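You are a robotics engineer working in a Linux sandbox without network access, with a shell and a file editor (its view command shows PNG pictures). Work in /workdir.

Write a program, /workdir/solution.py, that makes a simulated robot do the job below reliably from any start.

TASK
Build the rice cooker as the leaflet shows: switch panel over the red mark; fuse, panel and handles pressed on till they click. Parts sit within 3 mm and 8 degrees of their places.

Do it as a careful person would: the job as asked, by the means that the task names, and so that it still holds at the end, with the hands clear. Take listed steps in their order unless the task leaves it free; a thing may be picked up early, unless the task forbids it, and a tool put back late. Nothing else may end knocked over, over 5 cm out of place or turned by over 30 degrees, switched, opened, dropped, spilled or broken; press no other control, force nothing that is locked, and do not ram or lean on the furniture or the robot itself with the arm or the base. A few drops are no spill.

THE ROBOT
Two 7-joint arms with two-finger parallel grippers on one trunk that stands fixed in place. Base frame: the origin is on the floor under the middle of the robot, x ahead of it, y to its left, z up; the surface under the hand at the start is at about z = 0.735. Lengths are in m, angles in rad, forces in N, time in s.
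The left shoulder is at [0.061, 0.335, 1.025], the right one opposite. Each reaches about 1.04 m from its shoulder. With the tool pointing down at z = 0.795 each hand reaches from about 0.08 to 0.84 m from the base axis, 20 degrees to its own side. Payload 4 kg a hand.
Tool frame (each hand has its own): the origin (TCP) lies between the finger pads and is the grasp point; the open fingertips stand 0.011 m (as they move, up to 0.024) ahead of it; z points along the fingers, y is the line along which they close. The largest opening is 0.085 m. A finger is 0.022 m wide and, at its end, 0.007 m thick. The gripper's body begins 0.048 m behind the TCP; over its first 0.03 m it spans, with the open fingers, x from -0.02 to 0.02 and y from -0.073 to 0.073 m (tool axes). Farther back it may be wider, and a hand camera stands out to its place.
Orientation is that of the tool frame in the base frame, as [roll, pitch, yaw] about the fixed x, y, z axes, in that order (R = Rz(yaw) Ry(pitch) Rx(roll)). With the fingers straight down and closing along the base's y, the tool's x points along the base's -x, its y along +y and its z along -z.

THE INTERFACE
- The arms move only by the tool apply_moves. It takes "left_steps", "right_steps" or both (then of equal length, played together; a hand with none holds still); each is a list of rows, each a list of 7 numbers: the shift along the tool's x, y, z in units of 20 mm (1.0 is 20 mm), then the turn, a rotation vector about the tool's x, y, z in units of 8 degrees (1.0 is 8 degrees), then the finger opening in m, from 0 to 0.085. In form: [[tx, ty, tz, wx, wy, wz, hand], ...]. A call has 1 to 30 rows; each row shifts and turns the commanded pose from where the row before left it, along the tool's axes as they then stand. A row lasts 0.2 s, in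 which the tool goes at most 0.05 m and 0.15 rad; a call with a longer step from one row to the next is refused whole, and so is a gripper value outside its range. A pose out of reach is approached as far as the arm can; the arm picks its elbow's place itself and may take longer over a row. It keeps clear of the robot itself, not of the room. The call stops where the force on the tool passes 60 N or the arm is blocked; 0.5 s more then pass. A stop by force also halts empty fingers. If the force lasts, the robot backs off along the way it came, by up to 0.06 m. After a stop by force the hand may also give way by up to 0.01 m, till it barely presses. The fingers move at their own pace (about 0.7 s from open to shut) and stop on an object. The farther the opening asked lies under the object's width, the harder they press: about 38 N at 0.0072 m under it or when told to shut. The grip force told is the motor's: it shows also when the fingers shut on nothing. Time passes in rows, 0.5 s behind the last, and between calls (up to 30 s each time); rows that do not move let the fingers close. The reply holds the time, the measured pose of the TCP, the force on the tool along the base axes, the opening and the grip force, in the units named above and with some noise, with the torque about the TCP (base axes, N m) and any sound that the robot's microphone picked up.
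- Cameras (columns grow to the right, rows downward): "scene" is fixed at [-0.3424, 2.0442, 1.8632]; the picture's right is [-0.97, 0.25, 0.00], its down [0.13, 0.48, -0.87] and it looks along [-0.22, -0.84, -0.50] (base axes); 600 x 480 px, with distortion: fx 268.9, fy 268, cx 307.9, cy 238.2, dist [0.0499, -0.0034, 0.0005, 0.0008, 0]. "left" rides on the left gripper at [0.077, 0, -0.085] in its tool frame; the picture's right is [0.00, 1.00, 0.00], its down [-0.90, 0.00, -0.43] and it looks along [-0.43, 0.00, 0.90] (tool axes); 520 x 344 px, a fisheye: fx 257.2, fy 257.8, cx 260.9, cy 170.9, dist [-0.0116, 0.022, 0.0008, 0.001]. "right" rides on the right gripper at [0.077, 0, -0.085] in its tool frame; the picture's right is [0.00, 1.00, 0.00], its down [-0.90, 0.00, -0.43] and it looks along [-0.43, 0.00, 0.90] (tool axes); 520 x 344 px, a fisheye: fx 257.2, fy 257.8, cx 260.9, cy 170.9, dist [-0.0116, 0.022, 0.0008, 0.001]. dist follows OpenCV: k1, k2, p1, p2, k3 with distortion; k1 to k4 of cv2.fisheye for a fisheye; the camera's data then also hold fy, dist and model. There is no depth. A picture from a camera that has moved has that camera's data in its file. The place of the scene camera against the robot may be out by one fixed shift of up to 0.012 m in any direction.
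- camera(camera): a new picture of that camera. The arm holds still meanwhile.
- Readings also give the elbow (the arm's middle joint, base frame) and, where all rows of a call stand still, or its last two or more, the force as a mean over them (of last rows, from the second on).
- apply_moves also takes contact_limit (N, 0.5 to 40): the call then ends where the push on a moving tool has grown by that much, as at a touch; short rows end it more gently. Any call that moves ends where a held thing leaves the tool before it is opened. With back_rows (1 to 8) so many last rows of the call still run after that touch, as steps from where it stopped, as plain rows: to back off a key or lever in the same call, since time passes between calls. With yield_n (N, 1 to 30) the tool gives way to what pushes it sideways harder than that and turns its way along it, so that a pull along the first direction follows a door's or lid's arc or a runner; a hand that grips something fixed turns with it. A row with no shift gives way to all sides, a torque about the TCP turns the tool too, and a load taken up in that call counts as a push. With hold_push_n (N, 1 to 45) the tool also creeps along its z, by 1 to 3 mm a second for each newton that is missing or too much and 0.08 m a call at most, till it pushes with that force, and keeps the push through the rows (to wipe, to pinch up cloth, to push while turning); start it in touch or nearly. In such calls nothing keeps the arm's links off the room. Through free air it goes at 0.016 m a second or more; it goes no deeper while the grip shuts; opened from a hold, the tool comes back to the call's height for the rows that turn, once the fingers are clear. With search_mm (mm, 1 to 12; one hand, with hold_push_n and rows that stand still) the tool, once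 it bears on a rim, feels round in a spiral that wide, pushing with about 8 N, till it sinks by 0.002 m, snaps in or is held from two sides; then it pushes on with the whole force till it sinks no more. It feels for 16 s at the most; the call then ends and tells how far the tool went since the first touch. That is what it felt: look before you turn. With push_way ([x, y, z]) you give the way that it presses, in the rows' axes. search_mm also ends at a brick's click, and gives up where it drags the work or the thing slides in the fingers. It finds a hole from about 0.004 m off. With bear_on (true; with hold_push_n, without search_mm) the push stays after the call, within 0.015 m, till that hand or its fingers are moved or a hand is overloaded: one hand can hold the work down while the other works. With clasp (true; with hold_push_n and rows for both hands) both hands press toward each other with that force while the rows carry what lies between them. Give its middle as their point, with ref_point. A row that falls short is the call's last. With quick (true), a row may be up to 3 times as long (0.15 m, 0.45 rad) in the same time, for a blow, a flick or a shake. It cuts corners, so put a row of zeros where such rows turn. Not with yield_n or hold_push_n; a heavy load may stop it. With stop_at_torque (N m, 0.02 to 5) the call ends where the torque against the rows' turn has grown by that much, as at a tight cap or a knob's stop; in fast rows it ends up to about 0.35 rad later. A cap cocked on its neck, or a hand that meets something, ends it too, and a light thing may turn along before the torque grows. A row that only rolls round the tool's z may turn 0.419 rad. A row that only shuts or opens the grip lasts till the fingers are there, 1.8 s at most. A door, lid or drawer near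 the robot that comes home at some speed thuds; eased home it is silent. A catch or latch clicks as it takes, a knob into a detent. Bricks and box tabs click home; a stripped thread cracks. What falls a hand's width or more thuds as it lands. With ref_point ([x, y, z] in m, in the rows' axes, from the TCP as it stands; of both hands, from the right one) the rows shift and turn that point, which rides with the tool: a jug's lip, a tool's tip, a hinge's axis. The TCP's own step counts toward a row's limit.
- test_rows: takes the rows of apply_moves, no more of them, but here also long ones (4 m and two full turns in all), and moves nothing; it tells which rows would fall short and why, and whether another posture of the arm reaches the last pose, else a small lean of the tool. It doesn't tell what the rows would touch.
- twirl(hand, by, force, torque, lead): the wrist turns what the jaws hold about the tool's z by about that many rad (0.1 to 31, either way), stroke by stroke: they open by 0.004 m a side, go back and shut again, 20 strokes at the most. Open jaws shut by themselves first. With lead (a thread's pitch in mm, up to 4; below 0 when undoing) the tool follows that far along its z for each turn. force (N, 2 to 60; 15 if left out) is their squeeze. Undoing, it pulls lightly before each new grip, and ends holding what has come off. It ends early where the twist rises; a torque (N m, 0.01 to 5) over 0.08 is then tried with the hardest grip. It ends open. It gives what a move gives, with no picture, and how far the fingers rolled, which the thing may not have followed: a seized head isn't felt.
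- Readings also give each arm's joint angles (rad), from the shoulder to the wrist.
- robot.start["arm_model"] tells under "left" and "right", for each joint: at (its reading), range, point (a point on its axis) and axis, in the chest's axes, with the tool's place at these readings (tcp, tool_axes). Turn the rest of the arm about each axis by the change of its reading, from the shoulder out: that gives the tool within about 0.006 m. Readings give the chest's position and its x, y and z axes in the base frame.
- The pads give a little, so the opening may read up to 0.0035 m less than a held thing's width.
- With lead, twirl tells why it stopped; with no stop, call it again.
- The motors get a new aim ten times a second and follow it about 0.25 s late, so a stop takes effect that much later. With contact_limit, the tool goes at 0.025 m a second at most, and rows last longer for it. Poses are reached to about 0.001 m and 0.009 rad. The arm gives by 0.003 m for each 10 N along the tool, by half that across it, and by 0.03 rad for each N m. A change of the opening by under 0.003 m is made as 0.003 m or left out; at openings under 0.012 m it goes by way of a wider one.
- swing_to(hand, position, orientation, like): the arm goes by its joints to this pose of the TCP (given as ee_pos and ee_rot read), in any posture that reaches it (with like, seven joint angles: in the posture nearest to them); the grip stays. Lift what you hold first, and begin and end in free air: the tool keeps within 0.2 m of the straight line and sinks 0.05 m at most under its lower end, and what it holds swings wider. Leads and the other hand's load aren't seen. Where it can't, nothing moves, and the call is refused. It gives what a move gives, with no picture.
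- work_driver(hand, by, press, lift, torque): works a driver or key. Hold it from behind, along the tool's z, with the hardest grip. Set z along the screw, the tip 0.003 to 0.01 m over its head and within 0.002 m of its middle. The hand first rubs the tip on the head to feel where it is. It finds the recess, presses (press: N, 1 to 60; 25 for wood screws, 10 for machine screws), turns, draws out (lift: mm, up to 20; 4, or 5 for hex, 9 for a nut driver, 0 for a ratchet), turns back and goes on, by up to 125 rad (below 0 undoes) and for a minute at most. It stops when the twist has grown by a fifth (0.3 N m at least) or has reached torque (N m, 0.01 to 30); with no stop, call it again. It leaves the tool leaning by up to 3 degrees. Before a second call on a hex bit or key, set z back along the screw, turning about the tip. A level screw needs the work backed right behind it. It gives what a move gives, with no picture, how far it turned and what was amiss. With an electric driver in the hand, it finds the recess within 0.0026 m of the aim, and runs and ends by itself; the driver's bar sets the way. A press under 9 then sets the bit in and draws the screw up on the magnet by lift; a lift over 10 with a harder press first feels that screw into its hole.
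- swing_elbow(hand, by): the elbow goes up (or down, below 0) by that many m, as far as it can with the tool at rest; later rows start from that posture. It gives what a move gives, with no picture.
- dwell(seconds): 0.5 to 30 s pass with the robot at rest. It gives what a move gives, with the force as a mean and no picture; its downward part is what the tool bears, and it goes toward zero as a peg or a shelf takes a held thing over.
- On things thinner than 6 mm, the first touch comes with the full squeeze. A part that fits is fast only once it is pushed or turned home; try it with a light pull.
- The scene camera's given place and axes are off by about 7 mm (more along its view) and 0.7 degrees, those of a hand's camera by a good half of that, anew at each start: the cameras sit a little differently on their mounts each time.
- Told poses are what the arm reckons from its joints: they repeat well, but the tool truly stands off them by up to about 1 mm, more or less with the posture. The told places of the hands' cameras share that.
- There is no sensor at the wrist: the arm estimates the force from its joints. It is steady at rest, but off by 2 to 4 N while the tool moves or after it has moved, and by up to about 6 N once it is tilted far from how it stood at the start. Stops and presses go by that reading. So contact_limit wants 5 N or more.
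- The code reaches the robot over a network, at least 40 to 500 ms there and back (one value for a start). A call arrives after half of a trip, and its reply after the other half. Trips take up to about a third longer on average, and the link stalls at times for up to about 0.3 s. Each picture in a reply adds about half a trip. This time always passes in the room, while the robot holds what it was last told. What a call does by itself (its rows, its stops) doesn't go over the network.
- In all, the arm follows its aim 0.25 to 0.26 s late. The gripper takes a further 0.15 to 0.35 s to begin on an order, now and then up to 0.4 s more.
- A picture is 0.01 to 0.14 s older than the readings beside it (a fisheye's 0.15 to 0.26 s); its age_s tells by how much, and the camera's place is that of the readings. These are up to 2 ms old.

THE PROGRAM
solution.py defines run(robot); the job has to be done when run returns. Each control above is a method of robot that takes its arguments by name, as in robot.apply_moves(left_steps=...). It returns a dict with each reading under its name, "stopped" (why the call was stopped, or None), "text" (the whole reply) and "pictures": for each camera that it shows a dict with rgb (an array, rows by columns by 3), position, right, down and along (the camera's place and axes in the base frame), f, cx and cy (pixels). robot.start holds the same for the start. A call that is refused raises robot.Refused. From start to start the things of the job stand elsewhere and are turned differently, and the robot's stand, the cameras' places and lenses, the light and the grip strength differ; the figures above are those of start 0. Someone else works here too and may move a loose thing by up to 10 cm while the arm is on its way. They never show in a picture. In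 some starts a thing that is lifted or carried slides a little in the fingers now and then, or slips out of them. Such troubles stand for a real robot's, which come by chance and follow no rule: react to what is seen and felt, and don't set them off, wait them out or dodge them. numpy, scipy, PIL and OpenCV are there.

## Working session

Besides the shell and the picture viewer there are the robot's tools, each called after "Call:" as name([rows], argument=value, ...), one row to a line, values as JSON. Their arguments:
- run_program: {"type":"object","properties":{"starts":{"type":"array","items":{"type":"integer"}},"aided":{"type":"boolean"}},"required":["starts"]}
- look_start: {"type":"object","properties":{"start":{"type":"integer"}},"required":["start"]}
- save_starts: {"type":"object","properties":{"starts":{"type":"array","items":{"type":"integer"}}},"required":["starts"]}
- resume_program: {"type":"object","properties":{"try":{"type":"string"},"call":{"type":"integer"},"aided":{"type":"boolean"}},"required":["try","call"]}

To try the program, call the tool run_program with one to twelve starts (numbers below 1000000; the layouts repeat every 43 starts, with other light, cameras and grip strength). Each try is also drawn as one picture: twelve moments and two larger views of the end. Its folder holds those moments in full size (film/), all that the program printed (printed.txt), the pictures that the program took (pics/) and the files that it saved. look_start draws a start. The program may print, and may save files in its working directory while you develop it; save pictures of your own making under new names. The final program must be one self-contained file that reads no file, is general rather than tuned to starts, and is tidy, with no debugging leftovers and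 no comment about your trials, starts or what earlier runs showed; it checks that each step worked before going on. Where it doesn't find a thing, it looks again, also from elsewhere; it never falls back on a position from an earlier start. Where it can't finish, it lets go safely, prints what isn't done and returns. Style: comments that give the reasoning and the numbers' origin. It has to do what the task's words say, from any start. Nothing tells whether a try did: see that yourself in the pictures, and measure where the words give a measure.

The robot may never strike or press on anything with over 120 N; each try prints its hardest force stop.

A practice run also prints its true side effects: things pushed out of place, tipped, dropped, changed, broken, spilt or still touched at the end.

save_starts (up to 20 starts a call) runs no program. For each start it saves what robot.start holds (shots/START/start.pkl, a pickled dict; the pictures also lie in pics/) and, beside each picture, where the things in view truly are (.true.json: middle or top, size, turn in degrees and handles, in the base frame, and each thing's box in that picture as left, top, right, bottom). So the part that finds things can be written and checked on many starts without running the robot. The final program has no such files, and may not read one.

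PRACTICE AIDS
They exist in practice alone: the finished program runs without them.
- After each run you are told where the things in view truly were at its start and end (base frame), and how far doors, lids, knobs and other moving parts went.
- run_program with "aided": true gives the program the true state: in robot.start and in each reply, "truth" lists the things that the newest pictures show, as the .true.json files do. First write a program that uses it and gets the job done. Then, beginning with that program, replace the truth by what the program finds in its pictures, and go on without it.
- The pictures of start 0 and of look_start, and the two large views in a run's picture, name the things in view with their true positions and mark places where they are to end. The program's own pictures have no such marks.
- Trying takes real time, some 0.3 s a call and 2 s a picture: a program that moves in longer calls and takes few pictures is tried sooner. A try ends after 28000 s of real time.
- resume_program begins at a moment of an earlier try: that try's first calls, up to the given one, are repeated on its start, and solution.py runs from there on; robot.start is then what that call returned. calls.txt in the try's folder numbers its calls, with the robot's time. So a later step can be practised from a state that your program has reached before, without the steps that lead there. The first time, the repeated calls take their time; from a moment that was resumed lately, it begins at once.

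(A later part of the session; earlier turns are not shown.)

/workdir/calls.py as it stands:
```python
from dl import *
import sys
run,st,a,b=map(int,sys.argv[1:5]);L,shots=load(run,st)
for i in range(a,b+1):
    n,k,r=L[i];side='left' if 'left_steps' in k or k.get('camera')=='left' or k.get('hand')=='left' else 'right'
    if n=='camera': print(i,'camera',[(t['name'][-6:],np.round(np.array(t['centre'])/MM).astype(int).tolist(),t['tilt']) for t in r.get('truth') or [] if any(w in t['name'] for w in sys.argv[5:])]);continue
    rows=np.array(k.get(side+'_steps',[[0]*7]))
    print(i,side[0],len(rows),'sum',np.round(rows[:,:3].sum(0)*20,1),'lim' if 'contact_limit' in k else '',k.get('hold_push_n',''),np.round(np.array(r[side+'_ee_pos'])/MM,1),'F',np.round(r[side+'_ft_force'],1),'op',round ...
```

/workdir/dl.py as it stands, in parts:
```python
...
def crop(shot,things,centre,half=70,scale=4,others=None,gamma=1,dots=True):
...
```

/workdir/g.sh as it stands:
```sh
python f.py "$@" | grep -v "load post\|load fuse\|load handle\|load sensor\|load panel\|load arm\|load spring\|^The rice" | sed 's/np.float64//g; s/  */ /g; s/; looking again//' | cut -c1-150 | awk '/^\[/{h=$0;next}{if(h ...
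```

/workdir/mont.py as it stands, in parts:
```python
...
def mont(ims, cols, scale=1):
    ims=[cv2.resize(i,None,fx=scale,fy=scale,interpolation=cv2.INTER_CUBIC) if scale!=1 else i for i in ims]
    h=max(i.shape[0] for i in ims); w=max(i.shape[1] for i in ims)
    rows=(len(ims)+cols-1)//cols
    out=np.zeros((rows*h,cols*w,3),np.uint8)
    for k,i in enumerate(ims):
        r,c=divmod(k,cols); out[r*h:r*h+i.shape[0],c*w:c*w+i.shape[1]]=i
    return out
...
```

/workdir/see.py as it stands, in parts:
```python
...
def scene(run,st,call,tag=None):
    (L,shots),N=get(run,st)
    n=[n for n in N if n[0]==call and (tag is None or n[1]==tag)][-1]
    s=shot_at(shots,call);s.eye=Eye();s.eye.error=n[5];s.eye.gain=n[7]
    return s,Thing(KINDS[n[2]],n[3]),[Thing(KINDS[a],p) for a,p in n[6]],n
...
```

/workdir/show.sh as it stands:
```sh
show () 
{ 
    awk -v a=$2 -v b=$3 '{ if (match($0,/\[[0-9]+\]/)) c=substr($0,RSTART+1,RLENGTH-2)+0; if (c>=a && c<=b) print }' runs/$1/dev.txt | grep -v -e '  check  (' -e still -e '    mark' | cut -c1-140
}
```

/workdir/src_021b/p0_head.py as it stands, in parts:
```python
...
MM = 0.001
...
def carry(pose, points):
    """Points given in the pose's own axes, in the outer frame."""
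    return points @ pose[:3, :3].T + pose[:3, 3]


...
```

Call:
run_program(starts=[86,88,89,91,92,95,97,102], aided=true)

```text
start 86: the program ran to its end; ended at 1364 s after 864 calls; force stops 0; side effects: none; picture: runs/024_start86/film.png
truly, at the start (base frame, m): rice cooker base middle [0.624, -0.098, 0.748], turned -98.0 degrees; ceramic post middle [0.381, 0.036, 0.746], turned 8.0 degrees; ceramic post middle [0.437, 0.021, 0.746], turned 138.0 degrees; ceramic post middle [0.518, -0.237, 0.746], turned 51.0 degrees; switch arm middle [0.391, -0.163, 0.739], turned -162.0 degrees; sensor spring middle [0.652, -0.223, 0.741], turned 68.0 degrees; heating plate middle [0.386, 0.161, 0.745], turned -135.0 degrees; rice cooker shell middle [0.608, 0.116, 0.785], turned -89.0 degrees; inner pot middle [0.715, -0.36, 0.78], turned -90.0 degrees; rice cooker lid middle [0.464, -0.358, 0.756], turned -97.0 degrees; thermal fuse middle [0.753, -0.068, 0.741], turned 67.0 degrees; switch panel middle [0.482, -0.07, 0.743], turned -115.0 degrees; side handle middle [0.373, -0.073, 0.744], turned -145.0 degrees; side handle middle [0.596, -0.262, 0.744], turned -42.0 degrees; steel thumb nut middle [0.48, 0.313, 0.741], turned -90.0 degrees; steel thumb nut middle [0.535, 0.313, 0.741], turned -90.0 degrees
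truly, at the end (base frame, m): rice cooker base middle [0.624, -0.098, 0.748], turned -98.0 degrees; heating plate middle [0.625, -0.098, 0.764], turned -99.0 degrees; pot sensor middle [0.625, -0.099, 0.771], turned -143.0 degrees; rice cooker shell middle [0.615, -0.097, 0.801], turned -100.0 degrees; inner pot middle [0.624, -0.098, 0.818], turned -84.0 degrees; rice cooker lid middle [0.624, -0.098, 0.877], turned -93.0 degrees; switch panel middle [0.534, -0.083, 0.787], turned -99.0 degrees; side handle middle [0.64, -0.005, 0.83], turned -99.0 degrees; side handle middle [0.608, -0.191, 0.83], turned -100.0 degrees; motor end bell middle [0.525, 0.393, 0.754], turned 0.0 degrees; motor stator middle [0.525, 0.478, 0.753], turned 0.0 degrees; front fan guard middle [0.7, 0.371, 0.754], turned 0.0 degrees; motor rotor middle [0.755, 0.508, 0.8], turned -90.0 degrees; guard cap middle [0.755, 0.581, 0.742], turned -90.0 degrees
end 864 1364 left 0

start 88: the program ran to its end; ended at 1614 s after 815 calls; force stops 0; side effects: none; picture: runs/024_start88/film.png
truly, at the start (base frame, m): rice cooker base middle [0.635, -0.089, 0.748], turned -86.0 degrees; ceramic post middle [0.405, 0.075, 0.746], turned 158.0 degrees; ceramic post middle [0.775, -0.043, 0.746], turned -128.0 degrees; switch arm middle [0.49, -0.24, 0.739], turned -1.0 degrees; sensor spring middle [0.683, -0.223, 0.741], turned 172.0 degrees; heating plate middle [0.471, 0.179, 0.745], turned -178.0 degrees; pot sensor middle [0.373, -0.185, 0.743], turned -18.0 degrees; rice cooker shell middle [0.675, 0.123, 0.785], turned -88.0 degrees; inner pot middle [0.715, -0.383, 0.78], turned -90.0 degrees; rice cooker lid middle [0.466, -0.403, 0.756], turned 152.0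 degrees; thermal fuse middle [0.447, 0.047, 0.741], turned -175.0 degrees; switch panel middle [0.547, -0.223, 0.743], turned -95.0 degrees; side handle middle [0.751, -0.247, 0.744], turned -133.0 degrees; side handle middle [0.44, -0.153, 0.744], turned 139.0 degrees; steel thumb nut middle [0.48, 0.313, 0.741], turned -90.0 degrees; steel thumb nut middle [0.535, 0.313, 0.741], turned -90.0 degrees
truly, at the end (base frame, m): rice cooker base middle [0.636, -0.089, 0.748], turned -87.0 degrees; rice cooker shell middle [0.627, -0.09, 0.801], turned -86.0 degrees; inner pot middle [0.637, -0.089, 0.818], turned -95.0 degrees; rice cooker lid middle [0.637, -0.09, 0.877], turned 158.0 degrees; switch panel middle [0.545, -0.097, 0.787], turned -86.0 degrees; side handle middle [0.644, -0.184, 0.83], turned -86.0 degrees; side handle middle [0.629, 0.005, 0.83], turned 95.0 degrees; motor end bell middle [0.525, 0.393, 0.754], turned 0.0 degrees; motor stator middle [0.525, 0.478, 0.753], turned 0.0 degrees; steel thumb nut middle [0.48, 0.313, 0.741], turned -90.0 degrees; steel thumb nut middle [0.535, 0.313, 0.741], turned -90.0 degrees; front fan guard middle [0.7, 0.371, 0.754], turned 0.0 degrees; motor rotor middle [0.755, 0.508, 0.8], turned -90.0 degrees; guard cap middle [0.755, 0.581, 0.742], turned -90.0 degrees
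end 815 1614 left 0

start 89: the program ran to its end; ended at 1319 s after 740 calls; force stops 0; side effects: none; picture: runs/024_start89/film.png
truly, at the start (base frame, m): rice cooker base middle [0.605, -0.081, 0.748], turned -96.0 degrees; ceramic post middle [0.447, -0.101, 0.746], turned 25.0 degrees; ceramic post middle [0.332, -0.259, 0.746], turned 54.0 degrees; ceramic post middle [0.48, -0.181, 0.746], turned 170.0 degrees; switch arm middle [0.358, -0.116, 0.739], turned -62.0 degrees; heating plate middle [0.342, 0.119, 0.745], turned 111.0 degrees; pot sensor middle [0.433, -0.219, 0.743], turned 137.0 degrees; rice cooker shell middle [0.685, 0.155, 0.785], turned -82.0 degrees; inner pot middle [0.711, -0.359, 0.78], turned -89.0 degrees; rice cooker lid middle [0.528, -0.36, 0.756], turned -90.0 degrees; thermal fuse middle [0.732, -0.108, 0.741], turned -44.0 degrees; switch panel middle [0.658, -0.202, 0.763], turned 2.0 degrees; side handle middle [0.732, -0.18, 0.744], turned -162.0 degrees; side handle middle [0.547, -0.218, 0.744], turned -99.0 degrees; steel thumb nut middle [0.535, 0.313, 0.741], turned -90.0 degrees; steel thumb nut middle [0.48, 0.313, 0.741], turned -90.0 degrees
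truly, at the end (base frame, m): rice cooker base middle [0.609, -0.06, 0.748], turned -85.0 degrees; heating plate middle [0.61, -0.06, 0.764], turned 155.0 degrees; pot sensor middle [0.609, -0.06, 0.771], turned 143.0 degrees; rice cooker shell middle [0.599, -0.06, 0.801], turned -85.0 degrees; inner pot middle [0.67, -0.225, 0.788], turned -81.0 degrees; rice cooker lid middle [0.528, -0.36, 0.756], turned -90.0 degrees; switch panel middle [0.517, -0.067, 0.787], turned -85.0 degrees; side handle middle [0.601, 0.035, 0.83], turned -85.0 degrees; side handle middle [0.616, -0.153, 0.83], turned -85.0 degrees; motor end bell middle [0.525, 0.393, 0.754], turned 0.0 degrees; motor stator middle [0.525, 0.478, 0.753], turned 0.0 degrees; steel thumb nut middle [0.48, 0.313, 0.741], turned -90.0 degrees; spacer sleeve middle [0.48, 0.543, 0.741], turned -90.0 degrees; steel thumb nut middle [0.535, 0.313, 0.741], turned -90.0 degrees; front fan guard middle [0.7, 0.371, 0.754], turned 0.0 degrees; motor rotor middle [0.755, 0.508, 0.8], turned -90.0 degrees
end 740 1319 left 2

start 91: the program ran to its end; ended at 1855 s after 1085 calls; force stops 0; side effects: none; picture: runs/024_start91/film.png
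truly, at the start (base frame, m): rice cooker base middle [0.605, -0.099, 0.748], turned -90.0 degrees; ceramic post middle [0.44, -0.114, 0.746], turned 84.0 degrees; ceramic post middle [0.575, -0.228, 0.746], turned 152.0 degrees; ceramic post middle [0.45, 0.055, 0.746], turned 47.0 degrees; switch arm middle [0.364, -0.139, 0.739], turned 24.0 degrees; sensor spring middle [0.724, -0.015, 0.741], turned -44.0 degrees; heating plate middle [0.445, 0.185, 0.745], turned -67.0 degrees; pot sensor middle [0.745, -0.147, 0.743], turned -49.0 degrees; rice cooker shell middle [0.693, 0.14, 0.785], turned -92.0 degrees; inner pot middle [0.708, -0.368, 0.78], turned -91.0 degrees; rice cooker lid middle [0.354, -0.35, 0.756], turned 92.0 degrees; thermal fuse middle [0.536, 0.035, 0.741], turned 4.0 degrees; switch panel middle [0.72, -0.236, 0.743], turned 137.0 degrees; side handle middle [0.435, -0.018, 0.744], turned 13.0 degrees; side handle middle [0.508, -0.222, 0.744], turned -63.0 degrees; steel thumb nut middle [0.48, 0.313, 0.741], turned -90.0 degrees
truly, at the end (base frame, m): rice cooker base middle [0.606, -0.099, 0.748], turned -90.0 degrees; rice cooker shell middle [0.597, -0.099, 0.801], turned -91.0 degrees; inner pot middle [0.607, -0.099, 0.818], turned -42.0 degrees; rice cooker lid middle [0.607, -0.1, 0.877], turned 96.0 degrees; switch panel middle [0.515, -0.098, 0.787], turned -91.0 degrees; side handle middle [0.608, -0.005, 0.83], turned 89.0 degrees; side handle middle [0.605, -0.194, 0.83], turned -91.0 degrees; motor end bell middle [0.525, 0.393, 0.754], turned 0.0 degrees; motor stator middle [0.525, 0.478, 0.753], turned 0.0 degrees; front fan guard middle [0.7, 0.371, 0.754], turned 0.0 degrees; motor rotor middle [0.755, 0.508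, 0.8], turned -90.0 degrees; guard cap middle [0.755, 0.581, 0.742], turned -90.0 degrees
end 1085 1854 left 0

start 92: the program ran to its end; ended at 1459 s after 905 calls; force stops 0; side effects: none; picture: runs/024_start92/film.png
truly, at the start (base frame, m): rice cooker base middle [0.614, -0.105, 0.748], turned -90.0 degrees; ceramic post middle [0.508, -0.083, 0.746], turned 165.0 degrees; ceramic post middle [0.388, -0.126, 0.746], turned -87.0 degrees; ceramic post middle [0.734, -0.249, 0.746], turned 50.0 degrees; switch arm middle [0.477, -0.192, 0.739], turned -114.0 degrees; sensor spring middle [0.408, -0.022, 0.741], turned -162.0 degrees; heating plate middle [0.474, 0.191, 0.745], turned 12.0 degrees; rice cooker shell middle [0.679, 0.161, 0.785], turned -86.0 degrees; inner pot middle [0.688, -0.376, 0.78], turned -97.0 degrees; rice cooker lid middle [0.427, -0.351, 0.756], turned 137.0 degrees; thermal fuse middle [0.615, 0.019, 0.741], turned 176.0 degrees; switch panel middle [0.681, -0.244, 0.743], turned 167.0 degrees; side handle middle [0.458, 0.051, 0.744], turned 78.0 degrees; side handle middle [0.603, -0.24, 0.744], turned 120.0 degrees; steel thumb nut middle [0.535, 0.313, 0.741], turned -90.0 degrees; steel thumb nut middle [0.48, 0.313, 0.741], turned -90.0 degrees
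truly, at the end (base frame, m): rice cooker base middle [0.615, -0.106, 0.748], turned -90.0 degrees; heating plate middle [0.616, -0.106, 0.764], turned 29.0 degrees; rice cooker shell middle [0.606, -0.106, 0.801], turned -90.0 degrees; inner pot middle [0.615, -0.106, 0.818], turned -98.0 degrees; rice cooker lid middle [0.616, -0.106, 0.877], turned 137.0 degrees; switch panel middle [0.524, -0.105, 0.787], turned -90.0 degrees; motor end bell middle [0.525, 0.393, 0.754], turned 0.0 degrees; motor stator middle [0.525, 0.478, 0.753], turned 0.0 degrees; steel thumb nut middle [0.535, 0.313, 0.741], turned -90.0 degrees; front fan guard middle [0.7, 0.371, 0.754], turned 0.0 degrees; motor rotor middle [0.755, 0.508, 0.8], turned -90.0 degrees; guard cap middle [0.755, 0.581, 0.742], turned -90.0 degrees
end 905 1459 left 0

start 95: the program ran to its end; ended at 1830 s after 999 calls; force stops 0; side effects: none; picture: runs/024_start95/film.png
truly, at the start (base frame, m): rice cooker base middle [0.614, -0.105, 0.748], turned -90.0 degrees; ceramic post middle [0.644, -0.235, 0.746], turned -75.0 degrees; ceramic post middle [0.364, 0.024, 0.746], turned 166.0 degrees; ceramic post middle [0.424, -0.09, 0.746], turned 111.0 degrees; switch arm middle [0.439, -0.153, 0.739], turned -116.0 degrees; sensor spring middle [0.714, -0.273, 0.741], turned -92.0 degrees; heating plate middle [0.442, 0.154, 0.745], turned 160.0 degrees; pot sensor middle [0.499, -0.051, 0.743], turned 8.0 degrees; rice cooker shell middle [0.694, 0.149, 0.785], turned -90.0 degrees; inner pot middle [0.674, -0.395, 0.78], turned 176.0 degrees; rice cooker lid middle [0.362, -0.341, 0.756], turned 0.0 degrees; thermal fuse middle [0.446, -0.015, 0.741], turned 141.0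 degrees; switch panel middle [0.739, -0.155, 0.743], turned -68.0 degrees; side handle middle [0.372, -0.063, 0.744], turned 48.0 degrees; side handle middle [0.548, -0.227, 0.744], turned 130.0 degrees; steel thumb nut middle [0.48, 0.313, 0.741], turned -90.0 degrees
truly, at the end (base frame, m): rice cooker base middle [0.615, -0.105, 0.748], turned -90.0 degrees; heating plate middle [0.616, -0.105, 0.764], turned 151.0 degrees; rice cooker shell middle [0.606, -0.106, 0.801], turned -88.0 degrees; inner pot middle [0.615, -0.105, 0.818], turned 179.0 degrees; rice cooker lid middle [0.615, -0.105, 0.877], turned 2.0 degrees; switch panel middle [0.523, -0.108, 0.787], turned -88.0 degrees; side handle middle [0.618, -0.2, 0.83], turned 92.0 degrees; motor end bell middle [0.525, 0.393, 0.754], turned 0.0 degrees; motor stator middle [0.525, 0.478, 0.753], turned 0.0 degrees; steel thumb nut middle [0.535, 0.313, 0.741], turned -90.0 degrees; front fan guard middle [0.7, 0.371, 0.754], turned 0.0 degrees; motor rotor middle [0.755, 0.508, 0.8], turned -90.0 degrees; guard cap middle [0.755, 0.581, 0.742], turned -90.0 degrees
end 999 1830 left 0

start 97: the program ran to its end; ended at 1833 s after 927 calls; force stops 0; side effects: none; picture: runs/024_start97/film.png
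truly, at the start (base frame, m): rice cooker base middle [0.604, -0.101, 0.748], turned -96.0 degrees; ceramic post middle [0.459, -0.013, 0.746], turned -115.0 degrees; ceramic post middle [0.359, -0.005, 0.746], turned 171.0 degrees; ceramic post middle [0.341, 0.048, 0.746], turned 10.0 degrees; sensor spring middle [0.436, 0.05, 0.741], turned 142.0 degrees; heating plate middle [0.527, 0.15, 0.745], turned -92.0 degrees; pot sensor middle [0.743, -0.223, 0.743], turned -6.0 degrees; rice cooker shell middle [0.701, 0.13, 0.785], turned -90.0 degrees; inner pot middle [0.681, -0.348, 0.78], turned -81.0 degrees; rice cooker lid middle [0.366, -0.244, 0.756], turned -75.0 degrees; thermal fuse middle [0.735, -0.103, 0.741], turned 80.0 degrees; switch panel middle [0.739, -0.171, 0.743], turned 28.0 degrees; side handle middle [0.447, -0.086, 0.744], turned -55.0 degrees; side handle middle [0.556, 0.046, 0.744], turned 35.0 degrees; steel thumb nut middle [0.535, 0.313, 0.741], turned -90.0 degrees; steel thumb nut middle [0.48, 0.313, 0.741], turned -90.0 degrees
truly, at the end (base frame, m): rice cooker base middle [0.604, -0.101, 0.748], turned -96.0 degrees; heating plate middle [0.605, -0.1, 0.764], turned -95.0 degrees; rice cooker shell middle [0.596, -0.099, 0.801], turned -95.0 degrees; inner pot middle [0.606, -0.099, 0.818], turned -86.0 degrees; rice cooker lid middle [0.606, -0.099, 0.877], turned -80.0 degrees; switch panel middle [0.514, -0.091, 0.787], turned -95.0 degrees; motor end bell middle [0.525, 0.393, 0.754], turned 0.0 degrees; motor stator middle [0.525, 0.478, 0.753], turned 0.0 degrees; steel thumb nut middle [0.535, 0.313, 0.741], turned -90.0 degrees; front fan guard middle [0.7, 0.371, 0.754], turned 0.0 degrees; motor rotor middle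 [0.755, 0.508, 0.8], turned -90.0 degrees; guard cap middle [0.755, 0.581, 0.742], turned -90.0 degrees
end 927 1832 left 0

start 102: the program ran to its end; ended at 1147 s after 710 calls; force stops 0; side effects: none; picture: runs/024_start102/film.png
truly, at the start (base frame, m): rice cooker base middle [0.626, -0.11, 0.748], turned -110.0 degrees; ceramic post middle [0.465, 0.028, 0.746], turned -145.0 degrees; ceramic post middle [0.355, -0.145, 0.746], turned 2.0 degrees; ceramic post middle [0.438, -0.008, 0.746], turned 123.0 degrees; switch arm middle [0.491, -0.207, 0.739], turned -4.0 degrees; sensor spring middle [0.524, -0.274, 0.741], turned -144.0 degrees; heating plate middle [0.433, 0.155, 0.745], turned 141.0 degrees; pot sensor middle [0.766, -0.181, 0.743], turned 26.0 degrees; rice cooker shell middle [0.688, 0.123, 0.785], turned -93.0 degrees; inner pot middle [0.715, -0.36, 0.78], turned -90.0 degrees; rice cooker lid middle [0.534, -0.388, 0.756], turned 96.0 degrees; thermal fuse middle [0.748, -0.252, 0.741], turned 4.0 degrees; switch panel middle [0.417, -0.303, 0.743], turned 165.0 degrees; side handle middle [0.415, -0.163, 0.744], turned -160.0 degrees; side handle middle [0.384, -0.222, 0.744], turned 112.0 degrees; steel thumb nut middle [0.535, 0.313, 0.741], turned -90.0 degrees
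truly, at the end (base frame, m): rice cooker base middle [0.626, -0.11, 0.748], turned -110.0 degrees; switch arm middle [0.599, -0.1, 0.747], turned 70.0 degrees; heating plate middle [0.626, -0.11, 0.764], turned 129.0 degrees; pot sensor middle [0.627, -0.111, 0.771], turned 18.0 degrees; rice cooker shell middle [0.617, -0.107, 0.801], turned -112.0 degrees; inner pot middle [0.626, -0.11, 0.818], turned -97.0 degrees; rice cooker lid middle [0.626, -0.11, 0.877], turned 89.0 degrees; switch panel middle [0.541, -0.076, 0.787], turned -112.0 degrees; side handle middle [0.59, -0.198, 0.83], turned -112.0 degrees; side handle middle [0.662, -0.023, 0.83], turned 68.0 degrees; motor end bell middle [0.525, 0.393, 0.754], turned 0.0 degrees; motor stator middle [0.525, 0.478, 0.753], turned 0.0 degrees; steel thumb nut middle [0.48, 0.313, 0.741], turned -90.0 degrees; spacer sleeve middle [0.48, 0.543, 0.741], turned -90.0 degrees; steel thumb nut middle [0.535, 0.313, 0.741], turned -90.0 degrees; front fan guard middle [0.7, 0.371, 0.754], turned 0.0 degrees
end 710 1147 left 0
```

```bash
cd /workdir && grep -h "DROP\|PLAN" runs/024_start102/dev.txt; grep -n "arm" runs/024_start102/dev.txt | grep -v "check\|still" | cut -c1-150; sh g.sh 24:89 | tail -22; cat runs/024_*/dev.txt | grep "looking again" | grep -v slipped | sort | uniq -c
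```

```text
PLAN {'switch arm': '0.42', 'shell': '1.0', 'sensor spring': '0.57'}
DROP switch arm 0.42 [ 507. -168.  791.]
DROP sensor spring 0.57 [ 564. -209.  793.]
DROP shell 1.0 [ 626. -111.  841.]
10:PLAN {'switch arm': '0.42', 'shell': '1.0', 'sensor spring': '0.57'}
92:[224] t=383 switch arm SEAT right w9 [ 492. -178.  739.] h86 l0 -> [ 626. -110.  743.] h-19 l0
94:  [231] loose arm 0.94/87 d[ 0.5 -0.1  0. ] r[0.  0.  0.1] | t-e [ 0.5 -0.8  0. ] tilt 0
95:  [236] load arm 0.85/34 d[-0.  -0.1 -0. ] r[0.  0.  0.3] | t-e [ 1.  -0.6 -0.7] tilt 0
96:DROP switch arm 0.42 [ 507. -168.  791.]
97:the switch arm has slipped out of the fingers; looking again
108:  search switch arm [(0.94, 506, -165, 739, 0), (0.5, 556, -193, 739, 0), (0.5, 570, -200, 739, 0), (0.47, 492, -157, 739, 0)]
109:  found switch arm 0.94 [ 506. -165.  739.] [0. 0. 1.]
110:[261] t=440 switch arm SEAT right w9 [ 506. -165.  739.] h152 l0 -> [ 625. -110.  743.] h-20 l0
112:  [268] loose arm 0.97/87 d[-0.  -0.1  0. ] r[ 0.   0.  -0.3] | t-e [ 1.  -0.1  0. ] tilt 180
113:  [273] load arm 0.59/34 d[ 0. -0.  0.] r[-0.   0.   0.2] | t-e [ 0.9 -0.5  0.4] tilt 180
114:  [278] load arm 0.79/34 d[-0.   0.1 -0. ] r[-0.  0. -0.] | t-e [ 0.7 -0.3 -0.5] tilt 180
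118:  [285] seat arm 0.95/78 d[-0.2  0.2  0. ] r[ 0.   0.  -0.1] | t-e [-0.1 -0.3  0. ] tilt 180
 centre shell [ 0.6 -0.3] [0.7 0.6] [0.7 0.2]
[545] t=969 inner pot SEAT right w8 [ 710. -359. 780.] h-135 l25 -> [605. -81. 780.] h-141 l25
DROP inner pot 0.57 [ 663. -240. 919.]
the inner pot has slipped out of the fingers
 search inner pot [(0.8, 663, -247, 780, 0), (0.37, 605, -81, 819, 0)]
 found inner pot 0.80 [ 663. -247. 780.] [0. 0. 1.]
 centre shell [ 0.9 -1.1] [ 1. -0.2] [ 0.9 -0.7]
 centre shell [ 0.4 -0.9] [ 0.3 -0.1] [ 0.4 -0.5]
[618] t=1096 inner pot SEAT left w8 [ 663. -247. 780.] h-105 l25 -> [604. -80. 780.] h-97 l25
 [640] load pot 0.29/194 d[ 1.7 -0.5 1.3] r[ 0.8 -0.5 -0.1] | t-e [-1.2 -6.6 4.7] tilt 6
the inner pot is not in the fingers as it was taken
 centre shell [ 0.3 -0.8] [ 0.2 -0. ] [ 0.3 -0.4]
[680] t=1203 inner pot SEAT left w8 [ 666. -249. 780.] h-105 l25 -> [605. -80. 780.] h-97 l25
 [705] load pot 0.28/196 d[ 1.3 -0.7 0.8] r[ 0.5 -1.1 -0.1] | t-e [ 0.3 -9.1 7.2] tilt 7
the inner pot is not in the fingers as it was taken
 [733] still shell 0.17/1660 d[1. 1.6 0. ] r[0. 0. 0.2] | t-e [ 2.5 18.8 0. ] tilt 0
 still inner pot [ 0.09 1065. ]
 search inner pot [(0.8, 669, -224, 789, 7), (0.24, 610, -74, 819, 0)]
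 found inner pot 0.80 [ 669. -224. 789.] [-0. 0. 1.]
 [739] host plate 0.24/156 d[ 0.8 -2.2 0. ] r[ 0. 0. -0.1] | t-e [ 4.4 22.6 -0.2] tilt 0
the heating plate is not where it was
Not mounted: inner pot, lid
      1 no grip brings the side handle to its seat; looking again
      1 the ceramic post is not where it was; looking again
      2 the fingers did not close on the switch arm; looking again
      1 the fingers met something over the switch arm; looking again
      1 the heating plate is not where it was; looking again
      2 the inner pot is not in the fingers as it was taken; looking again
      1 the pot sensor is not where it was; looking again
      1 the switch panel is not where it was; looking again
```

```bash
cd /workdir && . ./show.sh; show 024_start89 618 712 | grep -v "centre\|host\|still"; python calls.py 24 89 694 714 pot shell | cut -c1-170
```

```text
[618] t=1096 inner pot SEAT left w8 [ 663. -247.  780.] h-105 l25 -> [604. -80. 780.] h-97 l25
  [630] loose pot 0.84/232 d[ 0.7 -0.9  0. ] r[0. 0. 0.] | t-e [0.4 1.1 0.3] tilt 0
  [635] load pot 0.78/179 d[ 0.4 -1.2  0.6] r[1.  0.2 0. ] | t-e [0.3 0.1 0.2] tilt 1
  [640] load pot 0.29/194 d[ 1.7 -0.5  1.3] r[ 0.8 -0.5 -0.1] | t-e [-1.2 -6.6  4.7] tilt 6
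the inner pot is not in the fingers as it was taken; looking again
[680] t=1203 inner pot SEAT left w8 [ 666. -249.  780.] h-105 l25 -> [605. -80. 780.] h-97 l25
  [695] loose pot 0.84/237 d[ 0.  -0.4  0. ] r[0. 0. 0.] | t-e [1.  0.5 0.3] tilt 0
  [700] load pot 0.79/182 d[ 0.4  0.3 -0.2] r[-0.1  0.2  0. ] | t-e [ 0.6  0.5 -0.1] tilt 0
  [705] load pot 0.28/196 d[ 1.3 -0.7  0.8] r[ 0.5 -1.1 -0.1] | t-e [ 0.3 -9.1  7.2] tilt 7
the inner pot is not in the fingers as it was taken; looking again
694 l 2 sum [0. 0. 0.]   [ 589.8 -229.6  880.4] F [-0.8 -0.3  0.4] op 32.4 0  
695 camera [('sensor', [605, -80, 771], 0), (' shell', [596, -79, 801], 0), ('er pot', [667, -249, 780], 0)]
696 l 4 sum [ 0.1 -6.  13.5]   [ 590.8 -229.3  865.2] F [-1.1 -0.9  1.6] op 32.4 0  
697 l 10 sum [  0.  -12.7  27. ] lim  [ 590.5 -229.9  835.2] F [0.  0.6 0.7] op 32.0 0  
698 l 2 sum [0. 0. 0.]   [ 590.6 -229.6  835.2] F [0.3 0.6 1. ] op 7.9 43  
699 l 8 sum [ -0.    8.6 -18.7]   [ 590.5 -229.2  855.3] F [-0.1  0.1 -2.2] op 7.9 43  
700 camera [('sensor', [605, -80, 771], 0), (' shell', [596, -79, 801], 0), ('er pot', [667, -249, 800], 0)]
701 l 5 sum [   1.5   74.  -164.1]   [ 588.1 -227.2 1035.2] F [-1.5 -0.1 -1.6] op 7.9 43  
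702 l 4 sum [138.3 -82.6 -39.3]   [ 527.8  -72.8 1035.7] F [-1.1 -1.3 -1.5] op 7.6 42  
703 l 2 sum [  0.7 -28.1  60.1]   [527.8 -73.  969.2] F [-0.2 -0.4 -1.8] op 7.6 43  
704 l 3 sum [ 0.1 -0.  -0.1]   [527.8 -73.2 969.2] F [-0.1 -0.3 -1.7] op 7.6 43  
705 camera [('sensor', [605, -80, 771], 0), (' shell', [596, -79, 801], 0), ('er pot', [601, -81, 903], 7)]
706 l 4 sum [-143.6   80.2   38.9]   [ 591.  -229.1  969.2] F [-0.7 -0.4 -1.9] op 7.6 43  
707 l 3 sum [  0.7 -38.   81.6]   [ 585.3 -241.5  893.1] F [-2.8 -7.5  7.3] op 8.5 43  
708 l 30 sum [  1.  -26.3  53.7] lim  [ 589.  -230.4  832.4] F [-1.4  0.1  0.6] op 8.5 43 stopped in row 28 (left hand): the force 
709 l 2 sum [0. 0. 0.]   [ 589.7 -229.5  832.6] F [-1.1  0.3  0.4] op 19.6 0  
710 l 8 sum [ -0.8  -0.  -45. ]   [ 570.9 -224.7  873.1] F [ 0.5 -0.3 -0.3] op 19.6 0  
711 l 2 sum [0. 0. 0.]   [ 571.  -224.6  872.9] F [ 0.6 -0.2 -0.3] op 85.1 0  
712 l 8 sum [ -0.4  18.8 -40.9]   [ 570.4 -225.2  918.2] F [ 0.4  0.  -0.3] op 85.1 0  
713 camera [('sensor', [609, -60, 771], 0), (' shell', [599, -60, 801], 0), ('er pot', [670, -225, 788], 7)]
714 camera [('sensor', [609, -60, 771], 0), (' shell', [599, -60, 801], 0), ('er pot', [670, -225, 788], 7)]
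```

```bash
cd /workdir && for f in $(grep -l "no grip\|did not close\|met something\|is not where" runs/024_start*/dev.txt | grep -v 89); do echo $f; grep -v "check\|still\|    mark" $f | grep -B4 -A2 "no grip\|did not close\|met something\|is not where" | cut -c1-140; done
```

```text
runs/024_start102/dev.txt
  [46] host base 0.94/294 d[0. 0. 0.] r[0. 0. 0.] | t-e [-0.1  0.1  0. ] tilt 0
  [46] seat post 0.87/63 d[0.1 0.1 0. ] r[0. 0. 0.] | t-e [0.3 0.1 0. ] tilt 0
[46] t=108 ceramic post SEAT right w15 [438.  -9. 746.] h90 l0 -> [619. -69. 743.] h85 l0
  [53] loose post 0.25/63 d[ 4.  -2.5  0. ] r[0. 0. 0.] | t-e [-67.3  17.7   0. ] tilt 0
the ceramic post is not where it was; looking again
  search ceramic post [(0.9, 374, 6, 746, 0), (0.43, 553, 249, 743, 90), (0.42, 379, -3, 746, 0), (0.4, 467, 93, 762, 90)]
  found ceramic post 0.90 [374.   6. 746.] [0. 0. 1.]
runs/024_start86/dev.txt
  [316] host base 0.81/116 d[0.4 0.1 0. ] r[0.  0.  0.3] | t-e [0.1 0.2 0. ] tilt 0
  lower -0.0 False
  [322] host base 0.75/219 d[-0.2  0.2  0. ] r[0. 0. 0.] | t-e [0.4 0.  0. ] tilt 0
  [322] seat plate 0.74/183 d[-0.2 -0.1  0. ] r[ 0.   0.  -0.4] | t-e [ 0.6  0.1 -0.2] tilt 0
the pot sensor is not where it was; looking again
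  [358] loose sensor 0.92/85 d[-1.3  0.9  0. ] r[0. 0. 0.] | t-e [ 1.6 -0.9  0. ] tilt 0
  faces True z agree 1.0 y agree -0.9
runs/024_start91/dev.txt
  search switch arm [(0.82, 489, -71, 739, 0), (0.49, 426, -308, 739, 0), (0.44, 515, -139, 739, 0), (0.43, 514, -122, 739, 0)]
  found switch arm 0.82 [489. -71. 739.] [0. 0. 1.]
[234] t=418 switch arm SEAT left w9 [489. -71. 739.] h111 l0 -> [606. -99. 743.] h-1 l0
  [240] loose arm 0.97/87 d[0.1 1.4 0. ] r[ 0.   0.  -0.2] | t-e [-0.4 -1.5  0. ] tilt 180
the fingers met something over the switch arm; looking again
[267] t=480 switch arm SEAT left w9 [489. -70. 739.] h110 l0 -> [605. -98. 743.] h-1 l0
  [273] loose arm 0.97/87 d[0.2 0.6 0. ] r[0.  0.  0.2] | t-e [-0.3 -1.6  0. ] tilt 180
runs/024_start92/dev.txt
  [396] loose handle 1.00/105 d[0.1 2.  0. ] r[ 0.   0.  -0.2] | t-e [ 0.2 -0.1  0.5] tilt 0
  faces True z agree 1.0 y agree -0.0
  [404] loose handle 0.99/105 d[ 0.7 -0.4  0. ] r[0.  0.  0.3] | t-e [ 0.  -0.5  0.5] tilt 0
  faces True z agree 1.0 y agree 0.7
the switch panel is not where it was; looking again
  search switch panel [(0.82, 747, -257, 743, 90), (0.39, 737, -283, 743, 90), (0.38, 736, -246, 758, 90), (0.3, 739, -241, 763, 0)]
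  found switch panel 0.82 [ 747. -257.  743.] [0. 1. 0.]
--
  search side handle [(0.82, 615, -300, 743, 0), (0.74, 635, -462, 758, 102), (0.57, 616, -298, 746, 90), (0.52, 779, -263, 743, 0)]
  found side handle 0.82 [ 615. -300.  743.] [0. 0. 1.]
  [509] loose handle 0.89/105 d[ 1.1 -0.9  0. ] r[ 0.   0.  -0.2] | t-e [ 0.1 -0.   0.5] tilt 180
  faces True z agree -1.0 y agree -0.3
no grip brings the side handle to its seat; looking again
[530] t=878 side handle down right w22 [ 616. -300.  744.] h152 l14 -> [360. -30. 752.] h122 l14
  [537] loose handle 0.54/56 d[  5.5 -12.6   0. ] r[ 0.   0.  -6.7] | t-e [-5.  11.7  0.5] tilt 180
runs/024_start95/dev.txt
  search switch arm [(0.87, 504, -151, 739, 0), (0.87, 504, -151, 739, 3), (0.48, 451, -133, 739, 0), (0.44, 436, -126, 739, 0)]
  found switch arm 0.87 [ 504. -151.  739.] [0. 0. 1.]
[217] t=421 switch arm SEAT right w9 [ 504. -151.  739.] h-20 l0 -> [ 615. -106.  743.] h-0 l0
  [225] loose arm 0.80/87 d[-0.9  0.3  0. ] r[0.  0.  0.2] | t-e [0.1 0.3 0. ] tilt 0
the fingers did not close on the switch arm; looking again
  search switch arm [(0.85, 429, -184, 739, 0), (0.49, 374, -195, 739, 0), (0.4, 358, -199, 739, 0), (0.38, 513, 136, 758, 0)]
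  found switch arm 0.85 [ 429. -184.  739.] [0. 0. 1.]
runs/024_start97/dev.txt
    [219] apply_moves  {'heard': 'snap'}
  push 22 True
[222] t=453 switch arm down left w22 [731.  -4. 739.] h-72 l14 -> [360. 135. 735.] h-162 l14
  [230] loose arm 0.86/14 d[3.7 1.8 0. ] r[ 0.   0.  -3.4] | t-e [-3.2 -1.6  0. ] tilt 0
the fingers did not close on the switch arm; looking again
  search switch arm [(0.95, 720, -48, 739, 0), (0.58, 740, -100, 739, 0), (0.53, 747, -115, 739, 0), (0.36, 546, 243, 739, 0)]
  found switch arm 0.95 [720. -48. 739.] [0. 0. 1.]
```

```bash
cd /workdir && cat > t44.py <<'EOF'
from see import *
ims=[]
for run,st,call in ((24,102,231),(24,102,268),(24,91,240),(24,95,225)):
    s,th,others,n=scene(run,st,call)
    ims.append(crop(s,[],carry(th.pose,np.array([0,-8,4])*MM),half=40,scale=5,gamma=1.3))
cv2.imwrite('v/a.png',mont(ims,4))
EOF
python t44.py; python calls.py 24 91 240 245 arm | cut -c1-170
```

```text
240 camera [('ch arm', [499, -97, 739], 180)]
241 l 4 sum [-1.3 -0.5 15. ]   [499.2 -95.2 791.4] F [ 0.   0.2 -1.4] op 21.2 0  
242 l 10 sum [ 0. -0. 30.] lim  [499.1 -96.3 763.8] F [-3.   0.1  0.5] op 20.9 0 stopped in row 10 (left hand): the force 
243 l 8 sum [ -0.   0. -45.]   [499.8 -95.5 809. ] F [-2.7 -0.4 -1.6] op 21.2 0  
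244 camera [('ch arm', [499, -97, 739], 180)]
245 camera [('ch arm', [499, -97, 739], 180)]
```

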